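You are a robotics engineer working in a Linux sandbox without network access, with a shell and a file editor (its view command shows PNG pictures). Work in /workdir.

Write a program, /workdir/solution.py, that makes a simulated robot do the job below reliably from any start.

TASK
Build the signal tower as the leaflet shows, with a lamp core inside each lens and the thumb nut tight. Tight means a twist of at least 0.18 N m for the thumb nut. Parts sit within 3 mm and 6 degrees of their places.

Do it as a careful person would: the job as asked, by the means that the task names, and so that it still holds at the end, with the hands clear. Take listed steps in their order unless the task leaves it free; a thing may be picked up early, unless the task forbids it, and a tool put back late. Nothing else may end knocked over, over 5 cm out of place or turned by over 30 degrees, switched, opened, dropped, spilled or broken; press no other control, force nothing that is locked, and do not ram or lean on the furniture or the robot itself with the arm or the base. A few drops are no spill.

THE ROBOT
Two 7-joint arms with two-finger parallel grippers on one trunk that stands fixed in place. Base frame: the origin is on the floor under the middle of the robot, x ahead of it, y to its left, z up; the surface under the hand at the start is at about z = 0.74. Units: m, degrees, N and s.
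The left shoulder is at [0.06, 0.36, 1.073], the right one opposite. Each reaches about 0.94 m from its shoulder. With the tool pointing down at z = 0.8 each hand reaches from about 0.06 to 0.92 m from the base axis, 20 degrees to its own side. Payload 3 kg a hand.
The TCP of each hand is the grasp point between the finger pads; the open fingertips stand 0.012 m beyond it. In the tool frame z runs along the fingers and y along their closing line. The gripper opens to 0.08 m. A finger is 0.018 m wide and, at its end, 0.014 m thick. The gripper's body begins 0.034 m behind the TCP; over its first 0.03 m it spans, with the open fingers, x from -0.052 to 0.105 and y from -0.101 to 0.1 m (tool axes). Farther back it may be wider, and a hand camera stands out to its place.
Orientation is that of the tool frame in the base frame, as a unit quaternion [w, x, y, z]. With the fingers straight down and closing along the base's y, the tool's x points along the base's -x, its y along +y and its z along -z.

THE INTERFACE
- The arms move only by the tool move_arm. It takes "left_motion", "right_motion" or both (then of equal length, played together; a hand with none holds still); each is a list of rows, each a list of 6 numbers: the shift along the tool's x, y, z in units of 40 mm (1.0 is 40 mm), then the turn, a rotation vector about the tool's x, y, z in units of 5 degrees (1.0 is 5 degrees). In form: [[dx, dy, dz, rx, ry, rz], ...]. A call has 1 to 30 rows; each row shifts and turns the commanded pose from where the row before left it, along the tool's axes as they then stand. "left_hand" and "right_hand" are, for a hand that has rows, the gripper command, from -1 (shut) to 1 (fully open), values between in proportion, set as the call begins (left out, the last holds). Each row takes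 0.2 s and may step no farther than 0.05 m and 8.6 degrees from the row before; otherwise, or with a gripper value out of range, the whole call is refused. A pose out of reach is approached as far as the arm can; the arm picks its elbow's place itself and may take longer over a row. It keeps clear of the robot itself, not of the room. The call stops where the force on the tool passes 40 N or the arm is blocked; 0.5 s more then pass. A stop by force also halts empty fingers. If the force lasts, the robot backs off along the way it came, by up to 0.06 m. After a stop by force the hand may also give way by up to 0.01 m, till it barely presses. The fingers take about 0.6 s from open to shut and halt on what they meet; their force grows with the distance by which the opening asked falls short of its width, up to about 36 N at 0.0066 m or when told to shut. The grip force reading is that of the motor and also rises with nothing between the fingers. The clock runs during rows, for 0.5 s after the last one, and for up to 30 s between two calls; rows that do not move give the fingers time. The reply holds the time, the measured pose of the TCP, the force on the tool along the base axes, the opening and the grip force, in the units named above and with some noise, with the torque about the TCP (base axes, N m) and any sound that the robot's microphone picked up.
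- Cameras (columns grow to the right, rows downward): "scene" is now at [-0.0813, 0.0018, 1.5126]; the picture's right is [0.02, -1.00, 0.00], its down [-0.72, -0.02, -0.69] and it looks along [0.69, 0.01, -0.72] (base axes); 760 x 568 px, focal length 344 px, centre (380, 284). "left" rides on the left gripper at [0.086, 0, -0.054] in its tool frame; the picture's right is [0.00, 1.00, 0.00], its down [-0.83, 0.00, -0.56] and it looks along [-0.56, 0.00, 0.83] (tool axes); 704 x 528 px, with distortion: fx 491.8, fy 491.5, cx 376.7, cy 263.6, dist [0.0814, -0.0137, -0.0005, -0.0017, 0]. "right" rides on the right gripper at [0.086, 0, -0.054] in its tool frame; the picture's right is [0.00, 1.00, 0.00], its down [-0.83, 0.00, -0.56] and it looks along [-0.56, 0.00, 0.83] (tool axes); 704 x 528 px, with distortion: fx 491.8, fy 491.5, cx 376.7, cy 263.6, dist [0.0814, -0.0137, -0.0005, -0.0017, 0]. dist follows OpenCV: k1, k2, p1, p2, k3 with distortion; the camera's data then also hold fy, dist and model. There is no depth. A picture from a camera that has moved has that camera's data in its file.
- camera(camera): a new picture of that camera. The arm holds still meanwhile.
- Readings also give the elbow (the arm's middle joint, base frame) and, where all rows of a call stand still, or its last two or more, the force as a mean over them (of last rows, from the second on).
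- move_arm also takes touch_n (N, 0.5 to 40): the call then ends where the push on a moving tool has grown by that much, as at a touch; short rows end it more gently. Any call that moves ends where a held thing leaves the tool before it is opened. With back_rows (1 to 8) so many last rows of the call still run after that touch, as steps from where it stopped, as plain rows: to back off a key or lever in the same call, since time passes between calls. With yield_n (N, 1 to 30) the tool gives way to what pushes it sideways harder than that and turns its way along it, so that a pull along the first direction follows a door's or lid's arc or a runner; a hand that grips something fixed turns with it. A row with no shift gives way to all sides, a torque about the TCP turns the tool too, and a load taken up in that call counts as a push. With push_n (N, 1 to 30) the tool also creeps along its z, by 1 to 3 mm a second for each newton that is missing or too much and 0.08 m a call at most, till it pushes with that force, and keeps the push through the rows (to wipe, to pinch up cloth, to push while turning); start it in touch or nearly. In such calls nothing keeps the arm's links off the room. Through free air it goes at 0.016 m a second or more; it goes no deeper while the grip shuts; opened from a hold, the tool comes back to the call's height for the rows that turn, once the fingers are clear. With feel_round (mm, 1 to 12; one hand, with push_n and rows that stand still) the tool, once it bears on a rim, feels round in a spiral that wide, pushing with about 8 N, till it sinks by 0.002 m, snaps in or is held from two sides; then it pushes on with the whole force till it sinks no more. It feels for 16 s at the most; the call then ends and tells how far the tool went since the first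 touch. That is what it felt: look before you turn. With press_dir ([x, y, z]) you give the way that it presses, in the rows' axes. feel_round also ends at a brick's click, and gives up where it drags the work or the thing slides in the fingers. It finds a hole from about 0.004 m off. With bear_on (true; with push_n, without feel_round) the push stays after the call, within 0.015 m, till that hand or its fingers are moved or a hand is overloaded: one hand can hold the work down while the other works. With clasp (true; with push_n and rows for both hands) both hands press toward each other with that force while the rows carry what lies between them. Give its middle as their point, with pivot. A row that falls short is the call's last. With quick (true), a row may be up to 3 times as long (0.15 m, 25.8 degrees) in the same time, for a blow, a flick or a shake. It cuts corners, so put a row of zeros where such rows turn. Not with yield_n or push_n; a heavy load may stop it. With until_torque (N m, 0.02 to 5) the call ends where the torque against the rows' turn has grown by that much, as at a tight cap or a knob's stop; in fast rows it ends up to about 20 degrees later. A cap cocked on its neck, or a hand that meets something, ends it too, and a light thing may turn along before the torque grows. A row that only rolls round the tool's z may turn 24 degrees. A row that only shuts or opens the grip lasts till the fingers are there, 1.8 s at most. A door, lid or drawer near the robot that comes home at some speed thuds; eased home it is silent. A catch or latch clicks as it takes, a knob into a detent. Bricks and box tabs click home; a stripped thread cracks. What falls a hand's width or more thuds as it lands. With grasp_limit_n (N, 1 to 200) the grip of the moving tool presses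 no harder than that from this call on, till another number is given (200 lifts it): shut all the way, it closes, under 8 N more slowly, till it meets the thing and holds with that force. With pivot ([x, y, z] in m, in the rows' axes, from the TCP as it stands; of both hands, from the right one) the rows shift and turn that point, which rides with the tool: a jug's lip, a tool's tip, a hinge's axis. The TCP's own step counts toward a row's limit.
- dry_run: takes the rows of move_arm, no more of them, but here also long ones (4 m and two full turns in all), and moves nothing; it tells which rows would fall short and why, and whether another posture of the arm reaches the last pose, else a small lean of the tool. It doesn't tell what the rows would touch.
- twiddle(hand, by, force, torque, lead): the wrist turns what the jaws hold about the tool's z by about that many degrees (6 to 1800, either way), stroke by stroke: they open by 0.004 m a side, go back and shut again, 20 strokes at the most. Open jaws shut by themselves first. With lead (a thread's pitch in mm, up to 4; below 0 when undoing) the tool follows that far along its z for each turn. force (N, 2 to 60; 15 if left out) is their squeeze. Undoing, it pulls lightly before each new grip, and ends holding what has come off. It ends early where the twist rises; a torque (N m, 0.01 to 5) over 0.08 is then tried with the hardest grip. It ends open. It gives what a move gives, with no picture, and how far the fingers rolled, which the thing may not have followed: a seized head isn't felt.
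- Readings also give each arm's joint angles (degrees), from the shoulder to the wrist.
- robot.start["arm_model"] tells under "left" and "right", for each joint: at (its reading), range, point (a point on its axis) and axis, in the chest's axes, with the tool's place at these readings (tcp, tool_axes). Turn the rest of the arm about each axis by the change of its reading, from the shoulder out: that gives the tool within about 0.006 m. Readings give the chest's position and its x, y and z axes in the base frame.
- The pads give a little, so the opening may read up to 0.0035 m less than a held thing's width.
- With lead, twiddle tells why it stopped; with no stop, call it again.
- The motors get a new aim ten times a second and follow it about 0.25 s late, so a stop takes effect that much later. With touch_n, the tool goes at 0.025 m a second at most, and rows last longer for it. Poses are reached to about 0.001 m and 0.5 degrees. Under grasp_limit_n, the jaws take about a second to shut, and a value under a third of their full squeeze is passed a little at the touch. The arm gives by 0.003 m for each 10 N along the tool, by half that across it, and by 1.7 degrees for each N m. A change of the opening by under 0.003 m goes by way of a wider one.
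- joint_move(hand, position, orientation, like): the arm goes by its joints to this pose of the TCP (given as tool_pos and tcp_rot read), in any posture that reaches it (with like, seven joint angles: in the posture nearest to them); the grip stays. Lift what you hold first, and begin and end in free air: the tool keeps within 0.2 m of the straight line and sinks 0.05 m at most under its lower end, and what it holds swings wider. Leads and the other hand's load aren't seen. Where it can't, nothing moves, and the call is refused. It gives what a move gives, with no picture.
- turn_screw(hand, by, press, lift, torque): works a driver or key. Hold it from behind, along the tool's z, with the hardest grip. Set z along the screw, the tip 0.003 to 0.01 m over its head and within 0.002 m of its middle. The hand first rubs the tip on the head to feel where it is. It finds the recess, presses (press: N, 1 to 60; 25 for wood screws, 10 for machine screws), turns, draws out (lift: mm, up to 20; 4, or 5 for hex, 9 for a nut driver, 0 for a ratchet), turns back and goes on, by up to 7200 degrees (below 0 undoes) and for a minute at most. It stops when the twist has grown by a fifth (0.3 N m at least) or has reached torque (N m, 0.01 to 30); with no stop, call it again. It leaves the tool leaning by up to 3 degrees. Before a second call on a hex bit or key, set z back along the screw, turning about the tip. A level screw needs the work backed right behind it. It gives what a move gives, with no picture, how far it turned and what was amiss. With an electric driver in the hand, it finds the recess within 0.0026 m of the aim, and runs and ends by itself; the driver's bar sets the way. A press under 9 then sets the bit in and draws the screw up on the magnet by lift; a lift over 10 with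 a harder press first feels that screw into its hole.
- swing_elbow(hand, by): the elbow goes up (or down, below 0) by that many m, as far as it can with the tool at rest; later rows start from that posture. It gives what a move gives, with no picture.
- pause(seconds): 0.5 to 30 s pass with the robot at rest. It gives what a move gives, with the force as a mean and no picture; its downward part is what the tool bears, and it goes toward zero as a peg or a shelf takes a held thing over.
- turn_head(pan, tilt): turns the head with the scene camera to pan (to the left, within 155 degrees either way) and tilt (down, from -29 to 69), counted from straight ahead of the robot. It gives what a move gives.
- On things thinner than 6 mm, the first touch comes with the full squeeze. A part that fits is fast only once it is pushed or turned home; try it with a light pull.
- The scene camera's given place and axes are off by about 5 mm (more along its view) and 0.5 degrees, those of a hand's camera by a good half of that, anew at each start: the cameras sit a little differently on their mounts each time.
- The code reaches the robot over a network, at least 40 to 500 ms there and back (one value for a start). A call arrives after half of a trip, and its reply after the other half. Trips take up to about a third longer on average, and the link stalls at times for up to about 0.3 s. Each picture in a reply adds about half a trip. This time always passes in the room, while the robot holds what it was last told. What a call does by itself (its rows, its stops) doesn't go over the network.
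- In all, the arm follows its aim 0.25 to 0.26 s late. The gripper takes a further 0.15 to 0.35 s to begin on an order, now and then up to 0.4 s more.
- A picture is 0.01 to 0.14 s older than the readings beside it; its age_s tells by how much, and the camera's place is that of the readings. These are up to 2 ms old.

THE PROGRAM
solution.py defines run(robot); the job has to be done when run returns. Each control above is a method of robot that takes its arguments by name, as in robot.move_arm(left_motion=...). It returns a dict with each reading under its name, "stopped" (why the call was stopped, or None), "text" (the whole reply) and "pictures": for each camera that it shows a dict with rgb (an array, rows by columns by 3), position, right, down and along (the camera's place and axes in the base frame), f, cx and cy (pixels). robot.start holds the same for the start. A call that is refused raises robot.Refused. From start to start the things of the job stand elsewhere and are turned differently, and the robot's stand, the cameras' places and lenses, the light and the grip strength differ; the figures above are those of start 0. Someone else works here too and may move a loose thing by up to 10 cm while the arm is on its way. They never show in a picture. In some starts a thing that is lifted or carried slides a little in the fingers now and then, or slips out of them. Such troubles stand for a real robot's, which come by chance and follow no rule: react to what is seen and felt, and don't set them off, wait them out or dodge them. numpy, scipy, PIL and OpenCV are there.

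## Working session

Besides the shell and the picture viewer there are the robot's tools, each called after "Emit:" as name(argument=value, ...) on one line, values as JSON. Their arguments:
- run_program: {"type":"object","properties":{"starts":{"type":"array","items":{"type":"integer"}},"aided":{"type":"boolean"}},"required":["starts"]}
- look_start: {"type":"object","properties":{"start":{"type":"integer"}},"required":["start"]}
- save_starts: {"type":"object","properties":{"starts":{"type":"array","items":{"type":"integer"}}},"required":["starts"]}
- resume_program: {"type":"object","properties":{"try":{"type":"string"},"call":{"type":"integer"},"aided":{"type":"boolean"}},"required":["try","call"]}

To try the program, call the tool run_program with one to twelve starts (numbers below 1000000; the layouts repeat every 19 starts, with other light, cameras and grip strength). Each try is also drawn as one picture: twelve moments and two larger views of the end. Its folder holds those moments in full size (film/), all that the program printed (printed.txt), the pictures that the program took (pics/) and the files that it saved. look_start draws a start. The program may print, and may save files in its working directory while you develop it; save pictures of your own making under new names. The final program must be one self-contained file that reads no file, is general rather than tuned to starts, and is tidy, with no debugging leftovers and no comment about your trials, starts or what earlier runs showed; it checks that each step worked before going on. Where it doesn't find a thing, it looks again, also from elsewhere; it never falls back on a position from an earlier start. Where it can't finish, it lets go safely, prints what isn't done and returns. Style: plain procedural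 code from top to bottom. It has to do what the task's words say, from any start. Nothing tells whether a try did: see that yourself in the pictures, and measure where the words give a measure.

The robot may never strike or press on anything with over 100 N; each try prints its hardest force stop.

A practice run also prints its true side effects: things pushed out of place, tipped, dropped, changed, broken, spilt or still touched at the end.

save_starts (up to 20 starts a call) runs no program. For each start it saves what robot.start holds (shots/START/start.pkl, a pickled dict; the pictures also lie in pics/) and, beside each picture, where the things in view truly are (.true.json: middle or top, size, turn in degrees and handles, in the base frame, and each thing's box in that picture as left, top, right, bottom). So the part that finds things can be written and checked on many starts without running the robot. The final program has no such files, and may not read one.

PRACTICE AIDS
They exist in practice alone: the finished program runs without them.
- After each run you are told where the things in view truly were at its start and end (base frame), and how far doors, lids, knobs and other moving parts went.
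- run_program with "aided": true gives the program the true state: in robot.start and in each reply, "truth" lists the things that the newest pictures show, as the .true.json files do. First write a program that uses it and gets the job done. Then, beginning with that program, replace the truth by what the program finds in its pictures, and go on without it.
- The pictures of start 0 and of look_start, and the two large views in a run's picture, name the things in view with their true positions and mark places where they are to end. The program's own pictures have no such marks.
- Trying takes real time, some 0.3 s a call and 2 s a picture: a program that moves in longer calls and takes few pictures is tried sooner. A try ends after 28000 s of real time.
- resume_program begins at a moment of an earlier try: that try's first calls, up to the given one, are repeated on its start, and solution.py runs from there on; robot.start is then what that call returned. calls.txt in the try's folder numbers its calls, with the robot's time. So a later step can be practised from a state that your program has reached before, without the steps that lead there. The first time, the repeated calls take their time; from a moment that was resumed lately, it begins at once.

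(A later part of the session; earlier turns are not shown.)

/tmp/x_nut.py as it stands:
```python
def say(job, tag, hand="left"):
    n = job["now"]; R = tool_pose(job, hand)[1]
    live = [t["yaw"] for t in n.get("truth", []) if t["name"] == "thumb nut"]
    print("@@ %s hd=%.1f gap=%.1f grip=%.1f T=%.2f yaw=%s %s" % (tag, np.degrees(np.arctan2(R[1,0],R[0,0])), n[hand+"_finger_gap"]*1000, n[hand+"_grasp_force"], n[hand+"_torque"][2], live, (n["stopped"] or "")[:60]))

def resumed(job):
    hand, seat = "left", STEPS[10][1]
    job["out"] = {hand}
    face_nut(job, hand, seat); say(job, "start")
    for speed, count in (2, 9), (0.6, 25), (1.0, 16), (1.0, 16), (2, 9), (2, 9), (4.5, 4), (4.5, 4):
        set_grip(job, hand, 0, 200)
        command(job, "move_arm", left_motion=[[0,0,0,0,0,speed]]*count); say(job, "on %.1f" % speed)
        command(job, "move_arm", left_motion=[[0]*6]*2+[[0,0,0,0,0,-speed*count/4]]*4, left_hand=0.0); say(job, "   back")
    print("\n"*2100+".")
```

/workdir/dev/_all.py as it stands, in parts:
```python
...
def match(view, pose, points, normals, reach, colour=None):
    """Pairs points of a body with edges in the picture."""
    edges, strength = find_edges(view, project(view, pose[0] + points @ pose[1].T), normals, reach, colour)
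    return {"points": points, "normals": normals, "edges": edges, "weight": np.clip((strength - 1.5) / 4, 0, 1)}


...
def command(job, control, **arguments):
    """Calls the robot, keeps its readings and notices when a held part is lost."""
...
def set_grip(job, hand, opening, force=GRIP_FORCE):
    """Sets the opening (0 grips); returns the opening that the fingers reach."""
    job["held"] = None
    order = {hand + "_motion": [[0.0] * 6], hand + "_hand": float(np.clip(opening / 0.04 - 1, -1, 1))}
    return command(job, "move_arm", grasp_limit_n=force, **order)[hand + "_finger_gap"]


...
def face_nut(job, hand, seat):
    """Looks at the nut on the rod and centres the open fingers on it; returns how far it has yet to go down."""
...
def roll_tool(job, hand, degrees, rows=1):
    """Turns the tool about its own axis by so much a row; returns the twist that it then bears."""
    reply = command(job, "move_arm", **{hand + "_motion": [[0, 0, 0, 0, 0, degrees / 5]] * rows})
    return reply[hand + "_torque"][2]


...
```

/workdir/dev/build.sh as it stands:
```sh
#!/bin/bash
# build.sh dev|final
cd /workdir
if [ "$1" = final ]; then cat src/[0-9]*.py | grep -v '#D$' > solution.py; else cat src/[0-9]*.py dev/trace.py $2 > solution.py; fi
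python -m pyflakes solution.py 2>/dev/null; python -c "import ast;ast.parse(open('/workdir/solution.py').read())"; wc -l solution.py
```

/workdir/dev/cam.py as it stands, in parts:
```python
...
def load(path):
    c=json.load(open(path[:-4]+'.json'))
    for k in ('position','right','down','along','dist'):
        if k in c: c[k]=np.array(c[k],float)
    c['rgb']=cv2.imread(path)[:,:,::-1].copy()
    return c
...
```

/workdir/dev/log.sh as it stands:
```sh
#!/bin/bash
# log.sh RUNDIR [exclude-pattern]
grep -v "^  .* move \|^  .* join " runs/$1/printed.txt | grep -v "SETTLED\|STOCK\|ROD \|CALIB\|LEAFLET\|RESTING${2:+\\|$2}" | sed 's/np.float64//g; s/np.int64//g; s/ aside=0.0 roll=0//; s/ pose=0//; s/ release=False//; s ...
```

```bash
cd /workdir; grep -H "SEAT" runs/026_*/printed.txt | awk -F'score=' '{split($2,a," "); if (a[1]<0.7) print}' | cut -c1-140; for s in 2015 2018 2039; do echo == $s; awk '/===== step 10 /,0' runs/026_start$s/printed.txt | grep "WRUNG\|NUT \|twid\|n=3 .*T=0\.[1-9]" | sed 's/ q=\[[^]]*\]//; s/ p=\[[^]]*\]//' | cut -c1-200; done; dev/log.sh 026_start2018 "IN HAND\|LAST LOOK\|WRUNG\|NUT \|twid" | cut -c1-150 | sed -n 1,90p
```

```text
runs/026_start2013/printed.txt: 462.4 SEAT score=0.145 off=[-0.493, -0.538, -4.996] tilt=8.333
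runs/026_start2016/printed.txt: 245.4 SEAT score=0.348 off=[0.717, -0.096, -0.577] tilt=1.311
runs/026_start2018/printed.txt: 524.4 SEAT score=0.41 off=[0.127, 0.235, 0.924] tilt=0.89
== 2015
 390.8 PLAN THUMB NUT cost=56.926 hand=left name=thumb nut pose=0 heading=160 lean=0 aside=0.0 roll=0 goal heading=120 at=[0.828, 0.279, 0.74] release=False
 411.3 NUT score=0.825 off=[0.005, -0.154, 6.733]
   479.2 twid l n=0 hd=-51 ln=-0.5 gap=38.9 F=[-0.4, 0.2, 0.0] T=0.0 {'hand': 'left', 'by': 1800, 'force': 15, 'torque': 0.18, 'lead': 1}  ['fingers rolled: 1070.0', 'strokes: 7']
 479.2 NUT score=0.789 off=[0.059, 0.69, 3.412]
   549.3 twid l n=0 hd=-46 ln=0.2 gap=40.4 F=[0.0, -0.2, 0.1] T=-0.04 {'hand': 'left', 'by': np.float64(1228.24), 'force': 15, 'torque': 0.18, 'lead': 1}  ['fingers rolled: 1030.0', 'strokes: 7']
 549.3 NUT score=0.72 off=[0.026, 0.591, 0.678]
   572.3 twid l n=0 hd=47 ln=-0.2 gap=39.9 F=[-0.3, 0.6, -0.1] T=0.02 {'hand': 'left', 'by': np.float64(243.916), 'force': 15, 'torque': 0.18, 'lead': 1} STOP the twist at the wrist rose to the torque
 572.3 NUT score=0.657 off=[-0.44, -0.097, 0.45]
 589.4 WRUNG twists=[0.08, 0.09, 0.15, 0.14, 0.06, 0.2, 0.11, 0.08, 0.08, 0.04, 0.04, 0.14, 0.13, 0.17, 0.16]
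 590.8 NUT score=0.742 off=[-0.173, 0.531, 0.183]
   611.1 move l n=3 hd=-22 ln=0.2 gap=25.0 F=[2.0, 0.0, 2.1] T=0.1   
 611.1 WRUNG twists=[0.16, 0.18, 0.1, 0.04, 0.03, 0.24, 0.25, 0.14, 0.21, 0.11, 0.13, 0.13, 0.13, 0.09, 0.04]
 613.1 NUT score=0.709 off=[-0.205, 0.513, 0.016]
 632.3 WRUNG twists=[0.15, 0.17, 0.1, 0.06, 0.11, -0.02, 0.28, 0.23, 0.24, 0.18, 0.19, 0.17, 0.19, 0.13, 0.15]
 633.5 NUT score=0.715 off=[-0.365, 0.56, -0.061]
 652.9 WRUNG twists=[0.2, 0.15, 0.12, 0.14, 0.07, 0.03, 0.04, 0.18, 0.2, 0.27, 0.19, 0.15, 0.21, 0.17, 0.11]
 654.1 NUT score=0.781 off=[-0.561, 0.729, 0.174]
== 2018
 652.9 PLAN THUMB NUT cost=58.22 hand=left name=thumb nut pose=0 heading=100 lean=0 aside=0.0 roll=0 goal heading=110 at=[0.552, 0.06, 0.74] release=False
 681.5 NUT score=0.842 off=[0.085, -0.113, 6.497]
   751.6 twid l n=0 hd=-50 ln=0.0 gap=39.9 F=[-0.2, -0.2, 0.6] T=-0.01 {'hand': 'left', 'by': 1800, 'force': 15, 'torque': 0.18, 'lead': 1}  ['fingers rolled: 1060.0', 'strokes: 7']
 751.6 NUT score=0.801 off=[-0.032, 0.106, 3.399]
   823.7 twid l n=0 hd=-57 ln=-0.1 gap=40.8 F=[-0.3, 0.3, 0.9] T=0.02 {'hand': 'left', 'by': np.float64(1223.525), 'force': 15, 'torque': 0.18, 'lead': 1}  ['fingers rolled: 1040.0', 'strokes: 7']
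 823.7 NUT score=0.726 off=[-0.116, 0.351, 0.588]
 851.6 WRUNG twists=[-0.04, 0.0, -0.02, 0.04, -0.01, 0.01, 0.0, -0.04, -0.01, -0.01, 0.02, -0.01, -0.02, -0.01, 0.01]
 853.3 NUT score=0.711 off=[-0.219, 0.352, 0.015]
 882.1 WRUNG twists=[0.1, 0.11, 0.09, 0.09, 0.11, 0.06, 0.12, 0.11, 0.1, 0.07, 0.05, 0.0, -0.03, 0.1, 0.14]
 884.5 NUT score=0.747 off=[-0.262, 0.587, -0.388]
 911.5 WRUNG twists=[0.1, 0.12, 0.06, 0.08, 0.05, 0.02, 0.0, 0.15, 0.21, 0.15, 0.15, 0.15, 0.15, 0.07, 0.09]
 913.3 NUT score=0.735 off=[-0.416, 0.28, -0.292]
   940.3 move l n=3 hd=-25 ln=-0.2 gap=25.7 F=[-0.7, 0.7, 0.1] T=0.1   
 940.3 WRUNG twists=[0.16, 0.18, 0.16, 0.13, 0.13, 0.17, 0.1, 0.09, 0.0, 0.07, 0.09, 0.16, 0.14, 0.18, 0.13]
 941.9 NUT score=0.751 off=[-0.33, 0.544, -0.133]
 972.7 WRUNG twists=[0.02, 0.02, 0.03, 0.1, 0.11, 0.09, 0.15, 0.07, 0.03, 0.01, 0.02, -0.02, -0.04, 0.17, 0.19]
 974.4 NUT score=0.783 off=[-0.356, 0.33, 0.138]
1003.4 WRUNG twists=[0.08, -0.01, 0.01, 0.0, 0.18, 0.17, 0.19, 0.12, 0.14, 0.07, 0.03, 0.07, 0.01, -0.07, 0.14]
1005.1 NUT score=0.776 off=[-0.379, 0.348, -0.159]
  1032.2 move l n=3 hd=-25 ln=0.0 gap=25.2 F=[-0.4, -0.9, -0.4] T=0.14   
1032.2 WRUNG twists=[0.1, 0.08, 0.01, 0.0, 0.14, 0.2, 0.23, 0.17, 0.12, 0.1, 0.06, 0.06, 0.06, 0.01, -0.07]
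1033.6 NUT score=0.713 off=[-0.503, 0.412, -0.269]
1061.3 WRUNG twists=[0.08, 0.09, 0.0, 0.01, -0.12, 0.09, 0.18, 0.13, 0.13, 0.13, 0.12, 0.09, 0.0, 0.04, -0.08]
1063.9 NUT score=0.711 off=[-0.217, 0.537, 0.247]
1094.4 WRUNG twists=[0.07, 0.14, 0.11, 0.0, -0.02, -0.05, 0.19, 0.15, 0.17, 0.15, 0.04, 0.16, 0.08, 0.11, 0.01]
1096.7 NUT score=0.677 off=[-0.481, 0.476, -0.314]
1124.8 WRUNG twists=[0.17, 0.08, 0.08, 0.01, 0.05, -0.01, -0.04, 0.16, 0.17, 0.21, 0.12, 0.13, 0.12, 0.09, -0.01]
1126.5 NUT score=0.783 off=[-0.305, 0.591, -0.236]
1154.0 WRUNG twists=[0.16, 0.11, 0.15, 0.11, 0.06, 0.05, -0.01, 0.01, 0.22, 0.18, 0.15, 0.11, 0.11, 0.1, 0.07]
1155.6 NUT score=0.771 off=[-0.237, 0.403, -0.214]
== 2039
 465.3 PLAN THUMB NUT cost=73.227 hand=right name=thumb nut pose=0 heading=240 lean=0 aside=0.0 roll=0 goal heading=260 at=[0.761, -0.117, 0.739] release=False
 493.3 NUT score=0.745 off=[0.318, -0.488, 7.122]
   560.1 twid r n=0 hd=110 ln=-0.5 gap=39.8 F=[0.1, -0.3, 0.1] T=0.0 {'hand': 'right', 'by': 1800, 'force': 15, 'torque': 0.18, 'lead': 1}  ['fingers rolled: 1050.0', 'strokes: 7']
 560.1 NUT score=0.676 off=[0.178, 0.178, 4.097]
   631.9 twid r n=0 hd=117 ln=-0.1 gap=40.6 F=[0.1, 0.3, -0.2] T=0.01 {'hand': 'right', 'by': np.float64(1474.943), 'force': 15, 'torque': 0.18, 'lead': 1}  ['fingers rolled: 1030.0', 'strokes: 7']
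 631.9 NUT score=0.591 off=[0.177, -0.057, 1.252]
   654.2 twid r n=0 hd=139 ln=0.1 gap=38.9 F=[0.5, -0.7, 0.4] T=-0.01 {'hand': 'right', 'by': np.float64(450.741), 'force': 15, 'torque': 0.18, 'lead': 1} STOP the twist at the wrist rose to the torqu
 654.2 NUT score=0.587 off=[0.295, 0.358, 0.927]
 672.1 WRUNG twists=[0.12, 0.12, 0.08, 0.09, 0.04, 0.06, -0.02, 0.09, 0.11, 0.16, 0.2, 0.13, 0.15, 0.08, 0.14]
 673.2 NUT score=0.612 off=[0.083, -0.039, 0.371]
 693.4 WRUNG twists=[0.2, 0.19, 0.13, 0.1, 0.06, 0.01, -0.02, 0.01, 0.22, 0.23, 0.13, 0.12, 0.15, 0.04, 0.06]
 694.6 NUT score=0.623 off=[0.113, -0.177, 0.493]
 714.1 WRUNG twists=[0.21, 0.14, 0.09, 0.08, 0.11, 0.12, 0.06, 0.02, -0.01, 0.17, 0.18, 0.18, 0.19, 0.16, 0.13]
 715.3 NUT score=0.608 off=[0.185, -0.222, 0.691]
 733.5 WRUNG twists=[0.24, 0.19, 0.15, 0.11, 0.12, 0.11, 0.09, 0.06, 0.04, -0.04, 0.15, 0.14, 0.21, 0.13, 0.22]
 734.5 NUT score=0.546 off=[0.228, 0.265, 0.488]
===== step 0 lamp core
  71.1 PLAN LAMP CORE cost=57.836 hand=left name=lamp core heading=110 lean=0 goal heading=110 at=[0.719, 0.371, 0.74]
 129.6 THREADED under tip=54.265
 132.5 SEAT score=0.841 off=[-0.142, 0.303, 0.138] tilt=0.169
===== step 1 green lens
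 132.5 PLAN GREEN LENS cost=111.585 hand=left name=green lens heading=40 lean=62 goal heading=60 at=[0.757, 0.007, 0.74]
 176.5 LENS DOWN over seat=-0.957
 181.0 SEAT score=0.814 off=[-0.27, 0.056, -0.545] tilt=0.872
===== step 2 divider disc
 181.0 PLAN DIVIDER DISC cost=48.386 hand=left name=divider disc heading=140 lean=0 goal heading=110 at=[0.721, 0.437, 0.74]
 221.1 THREADED under tip=43.987
 224.1 SEAT score=0.896 off=[0.15, 0.037, -0.304] tilt=0.302
===== step 3 lamp core
 224.1 PLAN LAMP CORE cost=55.876 hand=left name=lamp core heading=150 lean=15 goal heading=110 at=[0.602, 0.238, 0.74]
 261.9 THREADED under tip=51.921
 264.9 SEAT score=0.787 off=[-0.379, 0.08, 0.064] tilt=0.19
===== step 4 orange lens
 264.9 PLAN ORANGE LENS cost=45.135 hand=left name=orange lens heading=270 lean=62 goal heading=260 at=[0.696, 0.277, 0.74]
 309.0 LENS DOWN over seat=-0.679
 313.7 SEAT score=0.943 off=[-0.677, 0.966, -0.417] tilt=0.811
===== step 5 divider disc
 313.7 PLAN DIVIDER DISC cost=69.968 hand=right name=divider disc heading=240 lean=15 goal heading=350 at=[0.582, -0.184, 0.74]
 358.4 THREADED under tip=18.845
 361.6 SEAT score=0.83 off=[-0.158, 0.891, -0.486] tilt=0.658
===== step 6 lamp core
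 361.6 PLAN LAMP CORE cost=229.327 hand=right name=lamp core heading=310 lean=0 aside=0.0 roll=24 goal heading=290 spot=[0.556, 0.281, 0.74] at=[0.785
 400.1 PLAN LAMP CORE cost=64.239 hand=left name=lamp core heading=160 lean=15 goal heading=110 at=[0.556, 0.281, 0.74]
 431.3 THREADED under tip=51.159
 434.4 SEAT score=0.763 off=[0.809, 0.439, 0.507] tilt=0.12
===== step 7 red lens
 434.4 PLAN RED LENS cost=60.599 hand=right name=red lens heading=330 lean=62 goal heading=330 at=[0.616, 0.144, 0.74]
 476.7 LENS DOWN over seat=-0.305
 481.7 SEAT score=0.972 off=[0.394, -0.098, -1.006] tilt=0.861
===== step 8 buzzer
 481.7 PLAN BUZZER cost=48.713 hand=left name=buzzer heading=100 lean=0 goal heading=110 at=[0.623, -0.048, 0.74]
Step 9, buzzer: the buzzer slipped out of the fingers
 524.4 INSPECTED shares=[0.063, 0.08]
 524.4 SEAT score=0.41 off=[0.127, 0.235, 0.924] tilt=0.89
 571.6 EXAMINED name=buzzer place=[0.622, -0.047, 0.74] scores={'buzzer': 0.905} tilt=0 heading=0.0 known=True
 571.6 PLAN BUZZER cost=48.927 hand=left name=buzzer heading=100 lean=0 goal heading=110 at=[0.622, -0.047, 0.74]
 616.5 THREADED under tip=51.402
 619.6 SEAT score=0.824 off=[-0.561, 0.461, 0.41] tilt=0.141
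===== step 9 top cover
 619.6 PLAN TOP COVER cost=50.96 hand=left name=top cover heading=170 lean=15 goal heading=110 at=[0.591, 0.43, 0.74]
 649.7 THREADED under tip=27.771
 652.9 SEAT score=0.772 off=[0.355, 0.371, -0.174] tilt=0.181
===== step 10 thumb nut
 679.8 THREADED under tip=7.319
1162.0 SEAT score=0.874 off=[-0.06, -0.378, -0.31] tilt=0.458
The signal tower is built and its nut is tight.
```

```bash
cd /workdir; ls dev /tmp/*.py | tr '\n' ' '; echo; diff <(sed -n '1,$p' runs/023_start50/solution.py) /tmp/sol_020.py | head -70; for r in runs/023_*; do echo $r $(grep -c WRUNG $r/printed.txt) $(grep WRUNG $r/printed.txt | tail -1 | cut -c1-130); done
```

```text
/tmp/d1.py /tmp/d2.py /tmp/d3.py /tmp/d4.py /tmp/inhand.py /tmp/lensF.py /tmp/replay.py /tmp/replay2.py /tmp/res.py /tmp/sol_016.py /tmp/sol_020.py /tmp/sol_025_final.py /tmp/t.py /tmp/t1.py /tmp/t10.py /tmp/t2.py /tmp/t3.py /tmp/t4.py /tmp/t5.py /tmp/t6.py /tmp/t7.py /tmp/t8.py /tmp/t9.py /tmp/v.py /tmp/v2.py /tmp/v3.py /tmp/v4.py /tmp/v5.py /tmp/x.py /tmp/x_nut.py /tmp/z.py  dev: _all.py base.py build.sh cal6.npy cal6_left.npy cal6_right.npy cam.py examined.py fit0.py kin.py layouts.pkl lib.py log.sh mos.py mount0L.npy nutlog.sh r_collect.py resume.py stats.py t_cal.py t_cal2.py t_cal3.py t_detect.py t_dim.py t_lying.py t_lying2.py t_mock.py t_plan.py t_random.py t_right.py t_survey.py t_why.py trace.py truegeo.py verdict.sh x_faults.py x_nut.py x_topple.py 
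1789,1818d1788
< def yaw_now(job, hand, label):
<     r = job["robot"].camera(camera=hand)
<     y = [t["yaw"] for t in r.get("truth", []) if t["name"] == "thumb nut"]
<     print("@@", label, y, "grip", job["now"][hand + "_grasp_force"], "T", job["now"][hand + "_torque"][2])
< 
< _roll = roll_tool
< def roll_tool(job, hand, degrees, rows=1):
<     if rows > 1: yaw_now(job, hand, "before brisk")
<     t = _roll(job, hand, degrees, rows)
<     if rows > 1: yaw_now(job, hand, "after brisk")
<     return t
< 
< _wring = wring_nut
< def wring_nut(job, hand):
<     yaw_now(job, hand, "before wring")
<     return _wring(job, hand)
< 
< _tighten = tighten_nut
< def tighten_nut(job, hand, seat):
<     _tighten(job, hand, seat)
<     yaw_now(job, hand, "done")
<     at, axes = tool_pose(job, hand)
<     _roll(job, hand, 20, 5)
<     set_grip(job, hand, 0, 200)
<     for k in range(24):
<         _roll(job, hand, -3); yaw_now(job, hand, "undo")
<     for k in range(34):
<         _roll(job, hand, 3); yaw_now(job, hand, "redo")
<     set_grip(job, hand, 0.045)
< 
runs/023_start14 4 669.3 WRUNG twists=[-0.01, -0.04, 0.18, 0.21, 0.16, 0.12, 0.12, 0.15, 0.07, 0.06, 0.04, 0.0, 0.04, 0.22, 0.14]
runs/023_start42 4 789.2 WRUNG twists=[0.15, 0.15, 0.14, 0.07, 0.08, -0.03, 0.17, 0.27, 0.16, 0.13, 0.13, 0.11, 0.14, 0.1, 0.05]
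runs/023_start50 2 853.2 WRUNG twists=[0.25, 0.09, 0.13, 0.08, 0.18, 0.33, 0.35]
runs/023_start51 4 698.8 WRUNG twists=[0.04, -0.05, 0.15, 0.22, 0.19, 0.2, 0.21, 0.19, 0.13, 0.1, 0.11, 0.0, 0.12, 0.2, 0.29]
runs/023_start52 3 614.6 WRUNG twists=[0.17, -0.05, 0.06, 0.3, 0.27]
runs/023_start53 5 793.1 WRUNG twists=[0.17, 0.14, 0.17, 0.19, 0.09, 0.07, -0.01, 0.09, 0.29, 0.2, 0.22, 0.24, 0.18, 0.15, 0.09]
runs/023_start54 3 737.8 WRUNG twists=[0.13, 0.02, 0.06, 0.04, -0.08, 0.04, 0.19, 0.24, 0.23, 0.14, 0.16, 0.16, 0.08, 0.04, 0.02]
runs/023_start55 4 961.5 WRUNG twists=[0.18, 0.13, 0.05, 0.03, 0.04, -0.05, 0.07, 0.15, 0.23, 0.16, 0.15, 0.12, 0.06, 0.14, 0.04]
runs/023_start56 2 645.2 WRUNG twists=[0.14, 0.01, 0.19, 0.22, 0.33]
runs/023_start57 2 626.4 WRUNG twists=[0.09, 0.12, -0.06, 0.23, 0.27, 0.44]
runs/023_start58 3 776.1 WRUNG twists=[0.19, 0.25, 0.11, 0.18, 0.13, 0.16, 0.11, 0.03, 0.05, -0.1, 0.03, 0.19, 0.13, 0.13, 0.15]
runs/023_start59 2 626.0 WRUNG twists=[0.16, 0.16, 0.08, 0.01, 0.11, 0.26, 0.4]
```

```bash
cd /workdir; for s in 14 54 55; do echo == $s; grep "@@" runs/023_start$s/printed.txt | python -c "
import sys,re
o=[]
for l in sys.stdin:
    m=re.match(r'@@ (.*?) \[(.*?)\] grip (\S+) T (\S+)',l); 
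    o.append(f'{m.group(1)[:8]}:{m.group(2)}/{m.group(4)}'+(f'/g{m.group(3)}' if 'brisk' in m.group(1) else ''))
print(' '.join(o))"; done; for r in runs/02[0346]_*; do echo -n "$(grep -c WRUNG $r/printed.txt) "; done; echo; python - <<'E'
import glob,re,numpy as np
for f in sorted(glob.glob('/workdir/runs/02[0346]_*/printed.txt')):
    W=[eval(l.split('twists=')[1]) for l in open(f) if 'WRUNG' in l]
    m=[max(np.convolve(w,[.5,.5],'valid')) for w in W]
    if max(m)<0.245: print(f[14:-12],np.round(m,2))
E
```

```text
== 14
before w:56.0/0.04 before b:31.0/0.22/g19.7 after br:12.0/-0.08/g20.4 before w:12.0/-0.01 before b:9.0/0.07/g19.8 after br:8.0/0.01/g20.5 before w:8.0/0.01 before b:6.0/0.09/g19.7 after br:2.0/-0.04/g20.1 before w:2.0/0.0 before b:0.0/0.14/g20.3 after br:-1.0/-0.01/g19.8 done:-1.0/0.01 undo:-1.0/-0.14 undo:0.0/-0.07 undo:0.0/-0.04 undo:1.0/-0.09 undo:1.0/-0.07 undo:1.0/-0.04 undo:1.0/-0.01 undo:1.0/0.01 undo:1.0/0.02 undo:1.0/-0.07 undo:2.0/-0.24 undo:2.0/-0.13 undo:3.0/-0.12 undo:3.0/-0.1 undo:3.0/-0.03 undo:3.0/-0.03 undo:4.0/-0.09 undo:4.0/0.0 undo:4.0/0.08 undo:4.0/0.02 undo:4.0/-0.16 undo:4.0/-0.2 undo:5.0/-0.16 undo:5.0/-0.11 redo:6.0/-0.03 redo:6.0/0.11 redo:5.0/0.12 redo:5.0/0.18 redo:5.0/0.11 redo:4.0/0.18 redo:4.0/0.18 redo:4.0/0.1 redo:4.0/0.09 redo:4.0/0.03 redo:4.0/0.04 redo:4.0/-0.04 redo:4.0/0.13 redo:3.0/0.17 redo:3.0/0.2 redo:3.0/0.12 redo:3.0/0.17 redo:2.0/0.11 redo:2.0/0.12 redo:2.0/0.11 redo:2.0/0.05 redo:2.0/0.0 redo:2.0/-0.08 redo:2.0/0.15 redo:2.0/0.18 redo:1.0/0.16 redo:1.0/0.14 redo:1.0/0.1 redo:1.0/0.11 redo:1.0/0.13 redo:1.0/0.02 redo:1.0/0.02 redo:1.0/-0.01 redo:1.0/0.17
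== 54
before w:116.0/-0.03 before b:97.0/0.13/g24.0 after br:65.0/0.03/g23.5 before w:65.0/-0.02 before b:63.0/0.01/g23.9 after br:63.0/0.1/g24.4 before w:63.0/-0.01 before b:61.0/0.02/g24.7 after br:59.0/-0.1/g24.3 done:59.0/-0.01 undo:59.0/-0.08 undo:59.0/-0.06 undo:60.0/-0.08 undo:60.0/-0.04 undo:60.0/0.07 undo:60.0/-0.13 undo:60.0/-0.22 undo:61.0/-0.18 undo:61.0/-0.1 undo:62.0/-0.11 undo:62.0/-0.13 undo:62.0/-0.12 undo:63.0/-0.11 undo:63.0/-0.06 undo:63.0/-0.01 undo:63.0/0.01 undo:63.0/-0.05 undo:63.0/-0.22 undo:65.0/-0.2 undo:65.0/-0.17 undo:66.0/-0.2 undo:66.0/-0.07 undo:67.0/-0.07 undo:67.0/-0.13 redo:67.0/0.11 redo:67.0/0.05 redo:67.0/0.04 redo:67.0/0.01 redo:67.0/0.05 redo:67.0/0.19 redo:66.0/0.17 redo:66.0/0.15 redo:65.0/0.2 redo:65.0/0.07 redo:65.0/0.09 redo:65.0/0.07 redo:65.0/0.07 redo:65.0/-0.01 redo:65.0/-0.01 redo:65.0/0.12 redo:65.0/0.2 redo:64.0/0.18 redo:64.0/0.21 redo:63.0/0.12 redo:63.0/0.17 redo:63.0/0.09 redo:63.0/0.06 redo:63.0/0.01 redo:63.0/0.06 redo:63.0/0.04 redo:63.0/0.13 redo:62.0/0.24 redo:62.0/0.19 redo:62.0/0.17 redo:61.0/0.21 redo:61.0/0.12 redo:61.0/0.08 redo:61.0/0.08
== 55
before w:111.0/-0.03 before b:91.0/-0.03/g20.7 after br:68.0/0.15/g21.1 before w:68.0/-0.01 before b:67.0/-0.06/g21.3 after br:65.0/0.11/g20.8 before w:65.0/0.01 before b:63.0/0.0/g20.8 after br:62.0/0.02/g21.1 before w:62.0/-0.05 before b:61.0/0.04/g20.9 after br:60.0/-0.07/g21.0 done:60.0/-0.01 undo:60.0/-0.06 undo:60.0/-0.04 undo:60.0/-0.07 undo:60.0/0.01 undo:60.0/-0.13 undo:61.0/-0.22 undo:61.0/-0.16 undo:61.0/-0.11 undo:62.0/-0.12 undo:62.0/-0.12 undo:63.0/-0.08 undo:63.0/-0.11 undo:63.0/-0.07 undo:63.0/-0.03 undo:63.0/0.04 undo:63.0/-0.04 undo:63.0/-0.14 undo:64.0/-0.2 undo:65.0/-0.21 undo:65.0/-0.14 undo:65.0/-0.1 undo:66.0/-0.17 undo:66.0/-0.13 undo:66.0/-0.06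 redo:66.0/0.13 redo:66.0/0.07 redo:66.0/0.07 redo:66.0/0.07 redo:66.0/0.05 redo:66.0/0.01 redo:65.0/0.12 redo:65.0/0.19 redo:65.0/0.19 redo:64.0/0.17 redo:64.0/0.15 redo:64.0/0.11 redo:64.0/0.1 redo:64.0/0.16 redo:64.0/0.03 redo:64.0/0.0 redo:64.0/-0.08 redo:64.0/0.17 redo:63.0/0.18 redo:63.0/0.15 redo:63.0/0.17 redo:63.0/0.08 redo:63.0/0.1 redo:63.0/0.08 redo:63.0/0.03 redo:63.0/-0.04 redo:63.0/-0.05 redo:63.0/0.1 redo:62.0/0.2 redo:62.0/0.16 redo:62.0/0.14 redo:62.0/0.14 redo:61.0/0.17 redo:61.0/0.08
3 3 4 2 5 3 3 2 2 3 3 3 4 4 2 4 3 5 3 4 2 2 3 2 3 3 2 4 4 3 4 4 5 2 3 3 4 3 3 1 4 3 3 11 3 2 2 4 
020_start42 [0.09 0.18 0.2  0.2  0.2 ]
020_start43 [0.2  0.18 0.21]
023_start14 [0.2  0.18 0.2  0.2 ]
023_start42 [0.03 0.18 0.2  0.22]
023_start54 [0.18 0.22 0.24]
023_start55 [0.19 0.18 0.19 0.2 ]
023_start58 [0.21 0.18 0.22]
026_start2018 [0.02 0.12 0.18 0.17 0.18 0.18 0.22 0.16 0.17 0.19 0.2 ]
026_start2039 [0.18 0.22 0.18 0.22]
```

```bash
cd /workdir; for s in 57 59 50 52; do echo == $s; grep "@@\|WRUNG\|twid" runs/023_start$s/printed.txt | python -c "
import sys,re
o=[]
for l in sys.stdin:
    m=re.match(r'@@ (.*?) \[(.*?)\] grip (\S+) T (\S+)',l)
    if not m: o.append('\n'+(l.split('twists=')[1].strip() if 'WRUNG' in l else 'twid '+l.split('}')[-1].strip())+'\n'); continue
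    o.append(f'{m.group(1)[:8]}:{m.group(2)}/{m.group(4)}'+(f'/g{m.group(3)}' if len(o)%20==10 else ''))
print(' '.join(o).replace('undo:','u').replace('redo:','r').replace('.0/','/'))"; done; cat dev/x_nut.py | head -50; ls runs/023_start57/pics/*.true.json | tail -1
```

```text
== 57

twid ['fingers rolled: 1040.0', 'strokes: 7']
 
twid ['fingers rolled: 1040.0', 'strokes: 7']
 
twid STOP the twist at the wrist rose to the torque asked for ['fingers rolled: 96.0', 'strokes: 4']
 before w:44/-0.01 before b:7/0.14 after br:-51/0.3 
[0.15, 0.07, 0.07, 0.12, 0.13, 0.1, 0.13, 0.18, 0.17, 0.19, 0.11, 0.12, 0.14, 0.15, 0.14]
 before w:-51/0.01 
[0.09, 0.12, -0.06, 0.23, 0.27, 0.44]
 done:-52/0.0 u-52/-0.19/g45.4 u-51/-0.23 u-51/-0.19 u-51/-0.18 u-50/-0.12 u-50/-0.03 u-50/-0.17 u-50/-0.28 u-49/-0.39 u-46/-0.38 u-44/-0.29 u-41/-0.36 u-37/-0.2 u-35/-0.4 u-32/-0.35 u-29/-0.38 u-26/-0.26 u-23/-0.32 u-20/-0.17 u-17/-0.14 u-14/-0.17/g45.2 u-11/-0.24 u-7/-0.09 u-4/-0.1 r-5/0.2 r-6/0.11 r-9/0.22 r-11/0.23 r-14/0.22 r-17/0.25 r-19/0.25 r-22/0.23 r-25/0.37 r-28/0.35 r-30/0.39 r-33/0.35 r-36/0.43 r-38/0.37 r-40/0.41 r-42/0.43 r-43/0.34/g45.7 r-43/0.3 r-44/0.33 r-44/0.18 r-44/0.22 r-45/0.13 r-45/0.08 r-45/0.13 r-45/0.24 r-45/0.44 r-46/0.41 r-47/0.37 r-47/0.36 r-48/0.32 r-48/0.29 r-48/0.19 r-48/0.19 r-48/0.05
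== 59

twid ['fingers rolled: 1060.0', 'strokes: 7']
 
twid ['fingers rolled: 1030.0', 'strokes: 7']
 
twid STOP the twist at the wrist rose to the torque asked for ['fingers rolled: 132.0', 'strokes: 4']
 before w:-151/0.03 before b:165/0.18 after br:119/0.36 
[0.11, 0.14, 0.15, 0.11, 0.06, 0.16, 0.21, 0.15, 0.08, 0.2, 0.1, 0.16, 0.13, 0.19, 0.18]
 before w:119/0.0 
[0.16, 0.16, 0.08, 0.01, 0.11, 0.26, 0.4]
 done:117/0.0 u118/-0.2/g42.4 u118/-0.2 u119/-0.06 u119/-0.05 u119/0.07 u119/-0.12 u120/-0.26 u122/-0.26 u125/-0.23 u127/-0.32 u130/-0.14 u133/-0.16 u136/-0.24 u139/-0.15 u142/-0.19 u145/-0.22 u148/-0.18 u151/-0.21 u154/-0.1 u157/-0.12 u160/-0.1/g42.7 u164/-0.11 u166/-0.19 u169/-0.07 r169/0.19 r166/0.2 r164/0.2 r161/0.21 r158/0.16 r155/0.14 r152/0.25 r149/0.18 r147/0.23 r144/0.36 r141/0.25 r138/0.28 r136/0.21 r133/0.38 r130/0.3 r127/0.34 r125/0.4/g42.5 r122/0.36 r119/0.4 r117/0.38 r115/0.38 r114/0.29 r113/0.29 r113/0.28 r113/0.23 r112/0.17 r112/0.14 r112/0.07 r112/0.06 r112/0.22 r112/0.31 r111/0.35 r110/0.33 r110/0.3
== 50

twid ['fingers rolled: 1050.0', 'strokes: 7']
 
twid ['fingers rolled: 1030.0', 'strokes: 7']
 
twid STOP the twist at the wrist rose to the torque asked for ['fingers rolled: 134.0', 'strokes: 4']
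 before w:-122/0.0 before b:-166/0.14 after br:142/0.01 
[0.12, 0.14, 0.08, 0.09, 0.19, 0.13, 0.09, 0.12, 0.16, 0.17, 0.2, 0.22, 0.14, 0.19, 0.14]
 before w:142/0.0 
[0.25, 0.09, 0.13, 0.08, 0.18, 0.33, 0.35]
 done:141/0.02 u141/-0.01/g37.2 u142/-0.2 u142/-0.11 u142/-0.12 u143/-0.13 u143/-0.04 u143/-0.18 u144/-0.26 u145/-0.27 u148/-0.29 u151/-0.3 u154/-0.37 u157/-0.25 u160/-0.27 u163/-0.21 u166/-0.27 u169/-0.27 u172/-0.14 u175/-0.26 u178/-0.16 u-179/-0.06/g36.9 u-176/-0.05 u-173/-0.19 u-170/-0.09 r-170/0.21 r-172/0.22 r-175/0.2 r-177/0.19 r180/0.2 r177/0.28 r175/0.22 r172/0.22 r169/0.25 r167/0.34 r164/0.32 r161/0.32 r158/0.3 r156/0.28 r154/0.42 r153/0.36 r152/0.34/g37.0 r151/0.29 r151/0.29 r150/0.15 r150/0.13 r150/0.15 r150/0.08 r150/0.15 r149/0.3 r149/0.39 r148/0.37 r147/0.3 r147/0.27 r146/0.31 r145/0.31 r145/0.14 r145/0.03 r145/0.14
== 52

twid ['fingers rolled: 1070.0', 'strokes: 7']
 
twid ['fingers rolled: 1030.0', 'strokes: 7']
 before w:-150/0.02 before b:167/0.09 after br:106/0.12 
[-0.03, 0.01, -0.01, 0.0, 0.0, 0.02, -0.01, 0.0, -0.03, 0.01, 0.02, 0.02, -0.01, -0.06, 0.09]
 before w:105/0.02 before b:61/0.1 after br:0/0.32 
[0.18, 0.09, 0.12, 0.04, 0.14, 0.12, 0.08, 0.12, 0.15, 0.16, 0.15, 0.14, 0.23, 0.14, 0.1]
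 before w:0/0/g0.1 
[0.17, -0.05, 0.06, 0.3, 0.27]
 done:-1/0.01 u-1/-0.24 u0/-0.21 u0/-0.16 u1/-0.13 u1/-0.08 u1/-0.06 u1/-0.01 u1/-0.21 u2/-0.26 u4/-0.34 u7/-0.25 u10/-0.29 u12/-0.24 u15/-0.2 u18/-0.35 u21/-0.17 u24/-0.14 u27/-0.17/g45.3 u30/-0.19 u34/-0.23 u36/-0.21 u39/-0.22 u43/-0.15 u46/-0.21 r46/0.14 r44/0.2 r41/0.17 r38/0.2 r36/0.28 r33/0.36 r30/0.24 r27/0.27 r25/0.24 r22/0.21 r19/0.35 r16/0.27 r14/0.31 r11/0.29/g44.6 r8/0.47 r6/0.4 r3/0.48 r1/0.43 r1/0.19 r0/0.34 r0/0.3 r-1/0.21 r-1/0.09 r-1/0.17 r-1/0.1 r-1/0.04 r-1/0.25 r-2/0.35 r-3/0.38 r-3/0.36 r-4/0.39 r-4/0.32 r-5/0.21 r-5/0.19/g44.8
def yaw_now(job, hand, label):
    r = job["robot"].camera(camera=hand)
    y = [t["yaw"] for t in r.get("truth", []) if t["name"] == "thumb nut"]
    print("@@", label, y, "grip", job["now"][hand + "_grasp_force"], "T", job["now"][hand + "_torque"][2])

_roll = roll_tool
def roll_tool(job, hand, degrees, rows=1):
    if rows > 1: yaw_now(job, hand, "before brisk")
    t = _roll(job, hand, degrees, rows)
    if rows > 1: yaw_now(job, hand, "after brisk")
    return t

_wring = wring_nut
def wring_nut(job, hand):
    yaw_now(job, hand, "before wring")
    return _wring(job, hand)

_tighten = tighten_nut
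def tighten_nut(job, hand, seat):
    _tighten(job, hand, seat)
    yaw_now(job, hand, "done")
    at, axes = tool_pose(job, hand)
    _roll(job, hand, 20, 5)
    set_grip(job, hand, 0, 200)
    for k in range(24):
        _roll(job, hand, -3); yaw_now(job, hand, "undo")
    for k in range(34):
        _roll(job, hand, 3); yaw_now(job, hand, "redo")
    set_grip(job, hand, 0.045)
ls: cannot access 'runs/023_start57/pics/*.true.json': No such file or directory
```

```bash
cd /workdir; cp -r src /tmp/src_026; cat > dev/x_nut2.py <<'E'


def yaw_now(job, hand, label):
    r = job["robot"].camera(camera=hand)
    y = [(t["yaw"], t.get("middle", t.get("pos"))) for t in r.get("truth", []) if t["name"] == "thumb nut"]
    print("@@", label, [a for a, _ in y], "grip", job["now"][hand + "_grasp_force"], "T", job["now"][hand + "_torque"][2], "t", job["now"]["time"], y and y[0][1])

_wring = wring_nut
def wring_nut(job, hand):
    yaw_now(job, hand, "wring")
    return _wring(job, hand)

_tighten = tighten_nut
def tighten_nut(job, hand, seat):
    _tighten(job, hand, seat)
    yaw_now(job, hand, "done")
    for mode in ("long", "quick", "mid", "slow") * 3:
        face_nut(job, hand, seat)
        set_grip(job, hand, 0, 200)
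        yaw_now(job, hand, "gripped")
        if mode == "long":
            roll_tool(job, hand, 22, 6)
        elif mode == "mid":
            roll_tool(job, hand, 4, 30)
        elif mode == "slow":
            roll_tool(job, hand, 1, 30)
        else:
            try:
                command(job, "move_arm", quick=True, **{hand + "_motion": [[0, 0, 0, 0, 0, 12]] * 2})
            except Exception as e:
                print("@@ refused", e)
                command(job, "move_arm", quick=True, **{hand + "_motion": [[0, 0, 0, 0, 0, 5.1]] * 5})
        yaw_now(job, hand, mode)
        set_grip(job, hand, 0.043)
    roll_tool(job, hand, 0.1, 1)
    set_grip(job, hand, 0, 200)
    for k in range(22):
        roll_tool(job, hand, -3); yaw_now(job, hand, "undo")
    set_grip(job, hand, 0.043)
E
dev/build.sh dev dev/x_nut2.py; python - <<'E'
import json,glob
print(json.load(open(sorted(glob.glob('/workdir/shots/*/pics/*.true.json'))[0]))[:1] if True else 0)
E
```

```text
1833 solution.pyTraceback (most recent call last):
  File "<stdin>", line 2, in <module>
KeyError: slice(None, 1, None)
```

Emit:
run_program(starts=[14,55,2018,42,57], aided=true)

```text
start 14: the program ran to its end; ended at 847 s after 480 calls; force stops 0; side effects: none; picture: runs/027_start14/film.png
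truly, at the start (base frame, m): lamp core middle [0.782, 0.43, 0.752], turned -12.0 degrees; green lens middle [0.691, 0.035, 0.755], turned 11.0 degrees; divider disc middle [0.641, 0.317, 0.747], turned -109.0 degrees; lamp core middle [0.76, 0.214, 0.752], turned -14.0 degrees; orange lens middle [0.562, 0.182, 0.755], turned -81.0 degrees; divider disc middle [0.75, 0.298, 0.747], turned 14.0 degrees; lamp core middle [0.605, 0.395, 0.752], turned 0.0 degrees; red lens middle [0.687, -0.191, 0.755], turned 79.0 degrees; buzzer middle [0.605, -0.114, 0.752], turned -159.0 degrees; top cover middle [0.615, 0.458, 0.747], turned -33.0 degrees; thumb nut middle [0.678, 0.206, 0.748], turned -174.0 degrees
truly, at the end (base frame, m): green lens middle [0.698, 0.125, 0.79], turned 21.0 degrees; divider disc middle [0.698, 0.125, 0.846], turned -147.0 degrees; orange lens middle [0.698, 0.125, 0.828], turned 114.0 degrees; divider disc middle [0.698, 0.125, 0.809], turned -17.0 degrees; red lens middle [0.698, 0.125, 0.865], turned 119.0 degrees; buzzer middle [0.698, 0.125, 0.89], turned -153.0 degrees; top cover middle [0.699, 0.126, 0.909], turned -57.0 degrees; thumb nut middle [0.698, 0.125, 0.924], turned -4.0 degrees; grey t-shirt middle [0.565, -0.492, 0.75]; black lead middle [0.621, 0.544, 0.743]; white lead middle [0.621, 0.652, 0.743]; black plug middle [0.733, 0.517, 0.747], turned -90.0 degrees; black plug middle [0.733, 0.571, 0.747], turned -90.0 degrees
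-0.7] T=0.02 q=[9, 30, 13, 94, -8, 57, -34] {'grasp_limit_n': 20.0, 'left_hand': 0.085}  
   842.8 move l n=2 p=[697.9, 124.7, 979.7] hd=121 ln=0.1 gap=43.4 F=[0.6, 1.0, -0.4] T=-0.03 q=[9, 28, 13, 93, -7, 59, -35]   
   846.8 move l n=17 p=[448.9, 521.7, 1081.8] hd=180 ln=0.1 gap=43.4 F=[-0.2, 0.2, 0.8] T=0.02 q=[-15, -23, -7, 140, -3, 62, -20]   
The signal tower is built and its nut is tight.

start 55: the program ran to its end; ended at 934 s after 471 calls; force stops 0; side effects: none; picture: runs/027_start55/film.png
truly, at the start (base frame, m): lamp core middle [0.628, 0.286, 0.752], turned 15.0 degrees; green lens middle [0.736, -0.117, 0.755], turned -172.0 degrees; divider disc middle [0.724, 0.152, 0.747], turned -11.0 degrees; lamp core middle [0.707, 0.448, 0.752], turned -104.0 degrees; orange lens middle [0.621, 0.36, 0.755], turned 179.0 degrees; divider disc middle [0.537, 0.303, 0.747], turned -162.0 degrees; lamp core middle [0.522, 0.489, 0.752], turned 5.0 degrees; red lens middle [0.518, 0.054, 0.755], turned -142.0 degrees; buzzer middle [0.524, -0.142, 0.752], turned -9.0 degrees; top cover middle [0.569, 0.216, 0.747], turned -122.0 degrees; thumb nut middle [0.727, -0.003, 0.748], turned 90.0 degrees; black lead middle [0.571, 0.544, 0.743]; black plug middle [0.683, 0.517, 0.747], turned -90.0 degrees; black plug middle [0.683, 0.571, 0.747], turned -90.0 degrees; white lead middle [0.571, 0.652, 0.743]; white plug middle [0.683, 0.625, 0.747], turned -90.0 degrees
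truly, at the end (base frame, m): green lens middle [0.648, 0.125, 0.79], turned -172.0 degrees; divider disc middle [0.648, 0.125, 0.809], turned -95.0 degrees; lamp core middle [0.648, 0.126, 0.827], turned -175.0 degrees; orange lens middle [0.648, 0.125, 0.828], turned 179.0 degrees; divider disc middle [0.649, 0.125, 0.847], turned 145.0 degrees; lamp core middle [0.649, 0.125, 0.865], turned -18.0 degrees; red lens middle [0.649, 0.125, 0.865], turned 61.0 degrees; buzzer middle [0.649, 0.126, 0.89], turned 73.0 degrees; top cover middle [0.648, 0.124, 0.909], turned -152.0 degrees; thumb nut middle [0.648, 0.125, 0.924], turned 42.0 degrees; grey t-shirt middle [0.515, -0.492, 0.75]; black lead middle [0.571, 0.544, 0.743]; white lead middle [0.571, 0.652, 0.743]; black plug middle [0.683, 0.517, 0.747], turned -90.0 degrees; black plug middle [0.683, 0.571, 0.747], turned -90.0 degrees; white plug middle [0.683, 0.625, 0.747], turned -90.0 degrees
 T=-0.03 q=[27, 48, 21, 64, -16, 70, -58] {'grasp_limit_n': 20.0, 'right_hand': 0.085}  
   928.8 move r n=2 p=[647.1, 124.8, 981.6] hd=-75 ln=-0.2 gap=43.4 F=[-0.8, 0.3, 1.0] T=0.03 q=[27, 47, 21, 63, -16, 72, -59]   
   933.4 move r n=19 p=[449.9, -394.9, 1079.2] hd=180 ln=0.0 gap=43.4 F=[-0.9, 0.7, -0.7] T=0.02 q=[-4, -28, -1, 146, 0, 62, -4]   
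The signal tower is built and its nut is tight.

start 2018: the program ran to its end; ended at 1279 s after 548 calls; force stops 0; side effects: none; picture: runs/027_start2018/film.png
truly, at the start (base frame, m): lamp core middle [0.601, 0.238, 0.752], turned 154.0 degrees; green lens middle [0.756, 0.009, 0.755], turned -102.0 degrees; divider disc middle [0.582, -0.184, 0.747], turned -156.0 degrees; lamp core middle [0.719, 0.371, 0.752], turned -150.0 degrees; orange lens middle [0.695, 0.277, 0.755], turned 144.0 degrees; divider disc middle [0.721, 0.437, 0.747], turned 84.0 degrees; lamp core middle [0.784, 0.076, 0.752], turned 132.0 degrees; red lens middle [0.614, 0.145, 0.755], turned 36.0 degrees; buzzer middle [0.622, -0.048, 0.752], turned 5.0 degrees; top cover middle [0.59, 0.43, 0.747], turned 112.0 degrees; thumb nut middle [0.551, 0.06, 0.748], turned 164.0 degrees
truly, at the end (base frame, m): green lens middle [0.698, 0.125, 0.79], turned -82.0 degrees; divider disc middle [0.698, 0.125, 0.846], turned -54.0 degrees; orange lens middle [0.698, 0.125, 0.828], turned 129.0 degrees; divider disc middle [0.698, 0.125, 0.809], turned 58.0 degrees; red lens middle [0.698, 0.126, 0.865], turned 25.0 degrees; buzzer middle [0.697, 0.126, 0.89], turned 2.0 degrees; top cover middle [0.699, 0.125, 0.909], turned 39.0 degrees; thumb nut middle [0.698, 0.125, 0.924], turned 40.0 degrees; grey t-shirt middle [0.565, -0.492, 0.75]; black lead middle [0.621, 0.544, 0.743]; white lead middle [0.621, 0.652, 0.743]; black plug middle [0.733, 0.517, 0.747], turned -90.0 degrees; black plug middle [0.733, 0.571, 0.747], turned -90.0 degrees; white plug middle [0.732, 0.625, 0.747], turned -90.0 degrees
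0.0] T=0.01 q=[9, 30, 13, 94, -8, 57, -34] {'grasp_limit_n': 20.0, 'left_hand': 0.08}  
  1273.5 move l n=2 p=[698.0, 124.4, 980.0] hd=121 ln=-0.1 gap=43.2 F=[-0.6, 0.6, 0.4] T=0.01 q=[9, 28, 13, 93, -7, 59, -34]   
  1278.8 move l n=17 p=[449.5, 522.9, 1080.7] hd=-180 ln=-0.3 gap=43.2 F=[-0.2, 0.0, -0.5] T=0.0 q=[-15, -23, -7, 141, -3, 61, -20]   
The signal tower is built and its nut is tight.

start 42: the program ran to its end; ended at 923 s after 448 calls; force stops 0; side effects: none; picture: runs/027_start42/film.png
truly, at the start (base frame, m): lamp core middle [0.601, 0.238, 0.752], turned 154.0 degrees; green lens middle [0.756, 0.009, 0.755], turned -102.0 degrees; divider disc middle [0.582, -0.184, 0.747], turned -156.0 degrees; lamp core middle [0.719, 0.371, 0.752], turned -150.0 degrees; orange lens middle [0.695, 0.277, 0.755], turned 144.0 degrees; divider disc middle [0.721, 0.437, 0.747], turned 84.0 degrees; lamp core middle [0.784, 0.076, 0.752], turned 132.0 degrees; red lens middle [0.614, 0.145, 0.755], turned 36.0 degrees; buzzer middle [0.622, -0.048, 0.752], turned 5.0 degrees; top cover middle [0.59, 0.43, 0.747], turned 112.0 degrees; thumb nut middle [0.551, 0.06, 0.748], turned 164.0 degrees; grey t-shirt middle [0.565, -0.492, 0.75]; leaflet middle [0.91, 0.136, 0.883], turned -89.0 degrees; black lead middle [0.621, 0.544, 0.743]
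truly, at the end (base frame, m): green lens middle [0.698, 0.125, 0.79], turned -82.0 degrees; divider disc middle [0.698, 0.125, 0.846], turned -54.0 degrees; orange lens middle [0.698, 0.126, 0.828], turned 129.0 degrees; divider disc middle [0.698, 0.125, 0.809], turned 57.0 degrees; red lens middle [0.699, 0.125, 0.865], turned 24.0 degrees; buzzer middle [0.699, 0.125, 0.89], turned 0.0 degrees; top cover middle [0.697, 0.126, 0.909], turned 36.0 degrees; thumb nut middle [0.698, 0.125, 0.924], turned 30.0 degrees; grey t-shirt middle [0.565, -0.492, 0.75]; black lead middle [0.621, 0.544, 0.743]; white lead middle [0.621, 0.652, 0.743]; black plug middle [0.733, 0.517, 0.747], turned -90.0 degrees; black plug middle [0.733, 0.571, 0.747], turned -90.0 degrees; white plug middle [0.732, 0.625, 0.747], turned -90.0 degrees
0.4] T=-0.04 q=[9, 30, 13, 94, -8, 57, -34] {'grasp_limit_n': 20.0, 'left_hand': 0.06}  
   918.5 move l n=2 p=[697.0, 125.1, 979.3] hd=121 ln=0.2 gap=42.4 F=[0.0, -0.1, -1.1] T=0.02 q=[9, 28, 13, 93, -7, 59, -35]   
   922.7 move l n=17 p=[449.9, 522.4, 1078.8] hd=-180 ln=0.1 gap=42.4 F=[0.0, 0.6, 0.1] T=-0.02 q=[-15, -22, -7, 140, -3, 62, -20]   
The signal tower is built and its nut is tight.

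start 57: the program ran to its end; ended at 602 s after 318 calls; force stops 0; side effects: none; picture: runs/027_start57/film.png
truly, at the start (base frame, m): lamp core middle [0.744, -0.082, 0.752], turned -97.0 degrees; green lens middle [0.742, -0.18, 0.755], turned -166.0 degrees; divider disc middle [0.516, -0.023, 0.747], turned 69.0 degrees; lamp core middle [0.683, 0.151, 0.752], turned -84.0 degrees; orange lens middle [0.601, 0.247, 0.755], turned 71.0 degrees; divider disc middle [0.608, 0.356, 0.747], turned 27.0 degrees; lamp core middle [0.7, -0.116, 0.752], turned 169.0 degrees; red lens middle [0.563, 0.131, 0.755], turned -158.0 degrees; buzzer middle [0.567, -0.239, 0.752], turned -88.0 degrees; top cover middle [0.742, 0.351, 0.747], turned -153.0 degrees; thumb nut middle [0.749, 0.004, 0.748], turned 0.0 degrees
truly, at the end (base frame, m): green lens middle [0.648, 0.075, 0.79], turned -106.0 degrees; divider disc middle [0.648, 0.075, 0.809], turned 96.0 degrees; orange lens middle [0.648, 0.075, 0.828], turned -179.0 degrees; divider disc middle [0.648, 0.074, 0.847], turned -32.0 degrees; red lens middle [0.648, 0.074, 0.865], turned -28.0 degrees; buzzer middle [0.648, 0.075, 0.89], turned -68.0 degrees; top cover middle [0.648, 0.076, 0.909], turned -143.0 degrees; thumb nut middle [0.738, 0.078, 0.748], turned 1.0 degrees; grey t-shirt middle [0.515, -0.542, 0.75]; black lead middle [0.571, 0.494, 0.743]; white lead middle [0.571, 0.602, 0.743]; black plug middle [0.683, 0.521, 0.747], turned -90.0 degrees; black plug middle [0.683, 0.467, 0.747], turned -90.0 degrees; white plug middle [0.683, 0.575, 0.747], turned -90.0 degrees; white plug middle [0.683, 0.629, 0.747], turned -90.0 degrees; red plug middle [0.683, 0.685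, 0.747], turned -90.0 degrees
 285.4, 1107.5] hd=-180 ln=15.3 gap=80.3 F=[-0.1, 0.2, -0.7] T=0.01 q=[-2, 12, 10, 96, 0, 88, 8]   
   598.9 move l n=10 p=[449.2, 495.9, 1081.1] hd=180 ln=0.0 gap=80.3 F=[0.2, 0.5, 0.6] T=-0.01 q=[-16, -24, -3, 142, -1, 62, -18]   
   601.8 move r n=11 p=[453.2, -421.4, 1078.8] hd=180 ln=-0.3 gap=80.1 F=[0.4, 0.0, -0.1] T=-0.01 q=[-40, -31, 28, 144, 15, 64, -22]   
Still to be fitted: thumb nut
```

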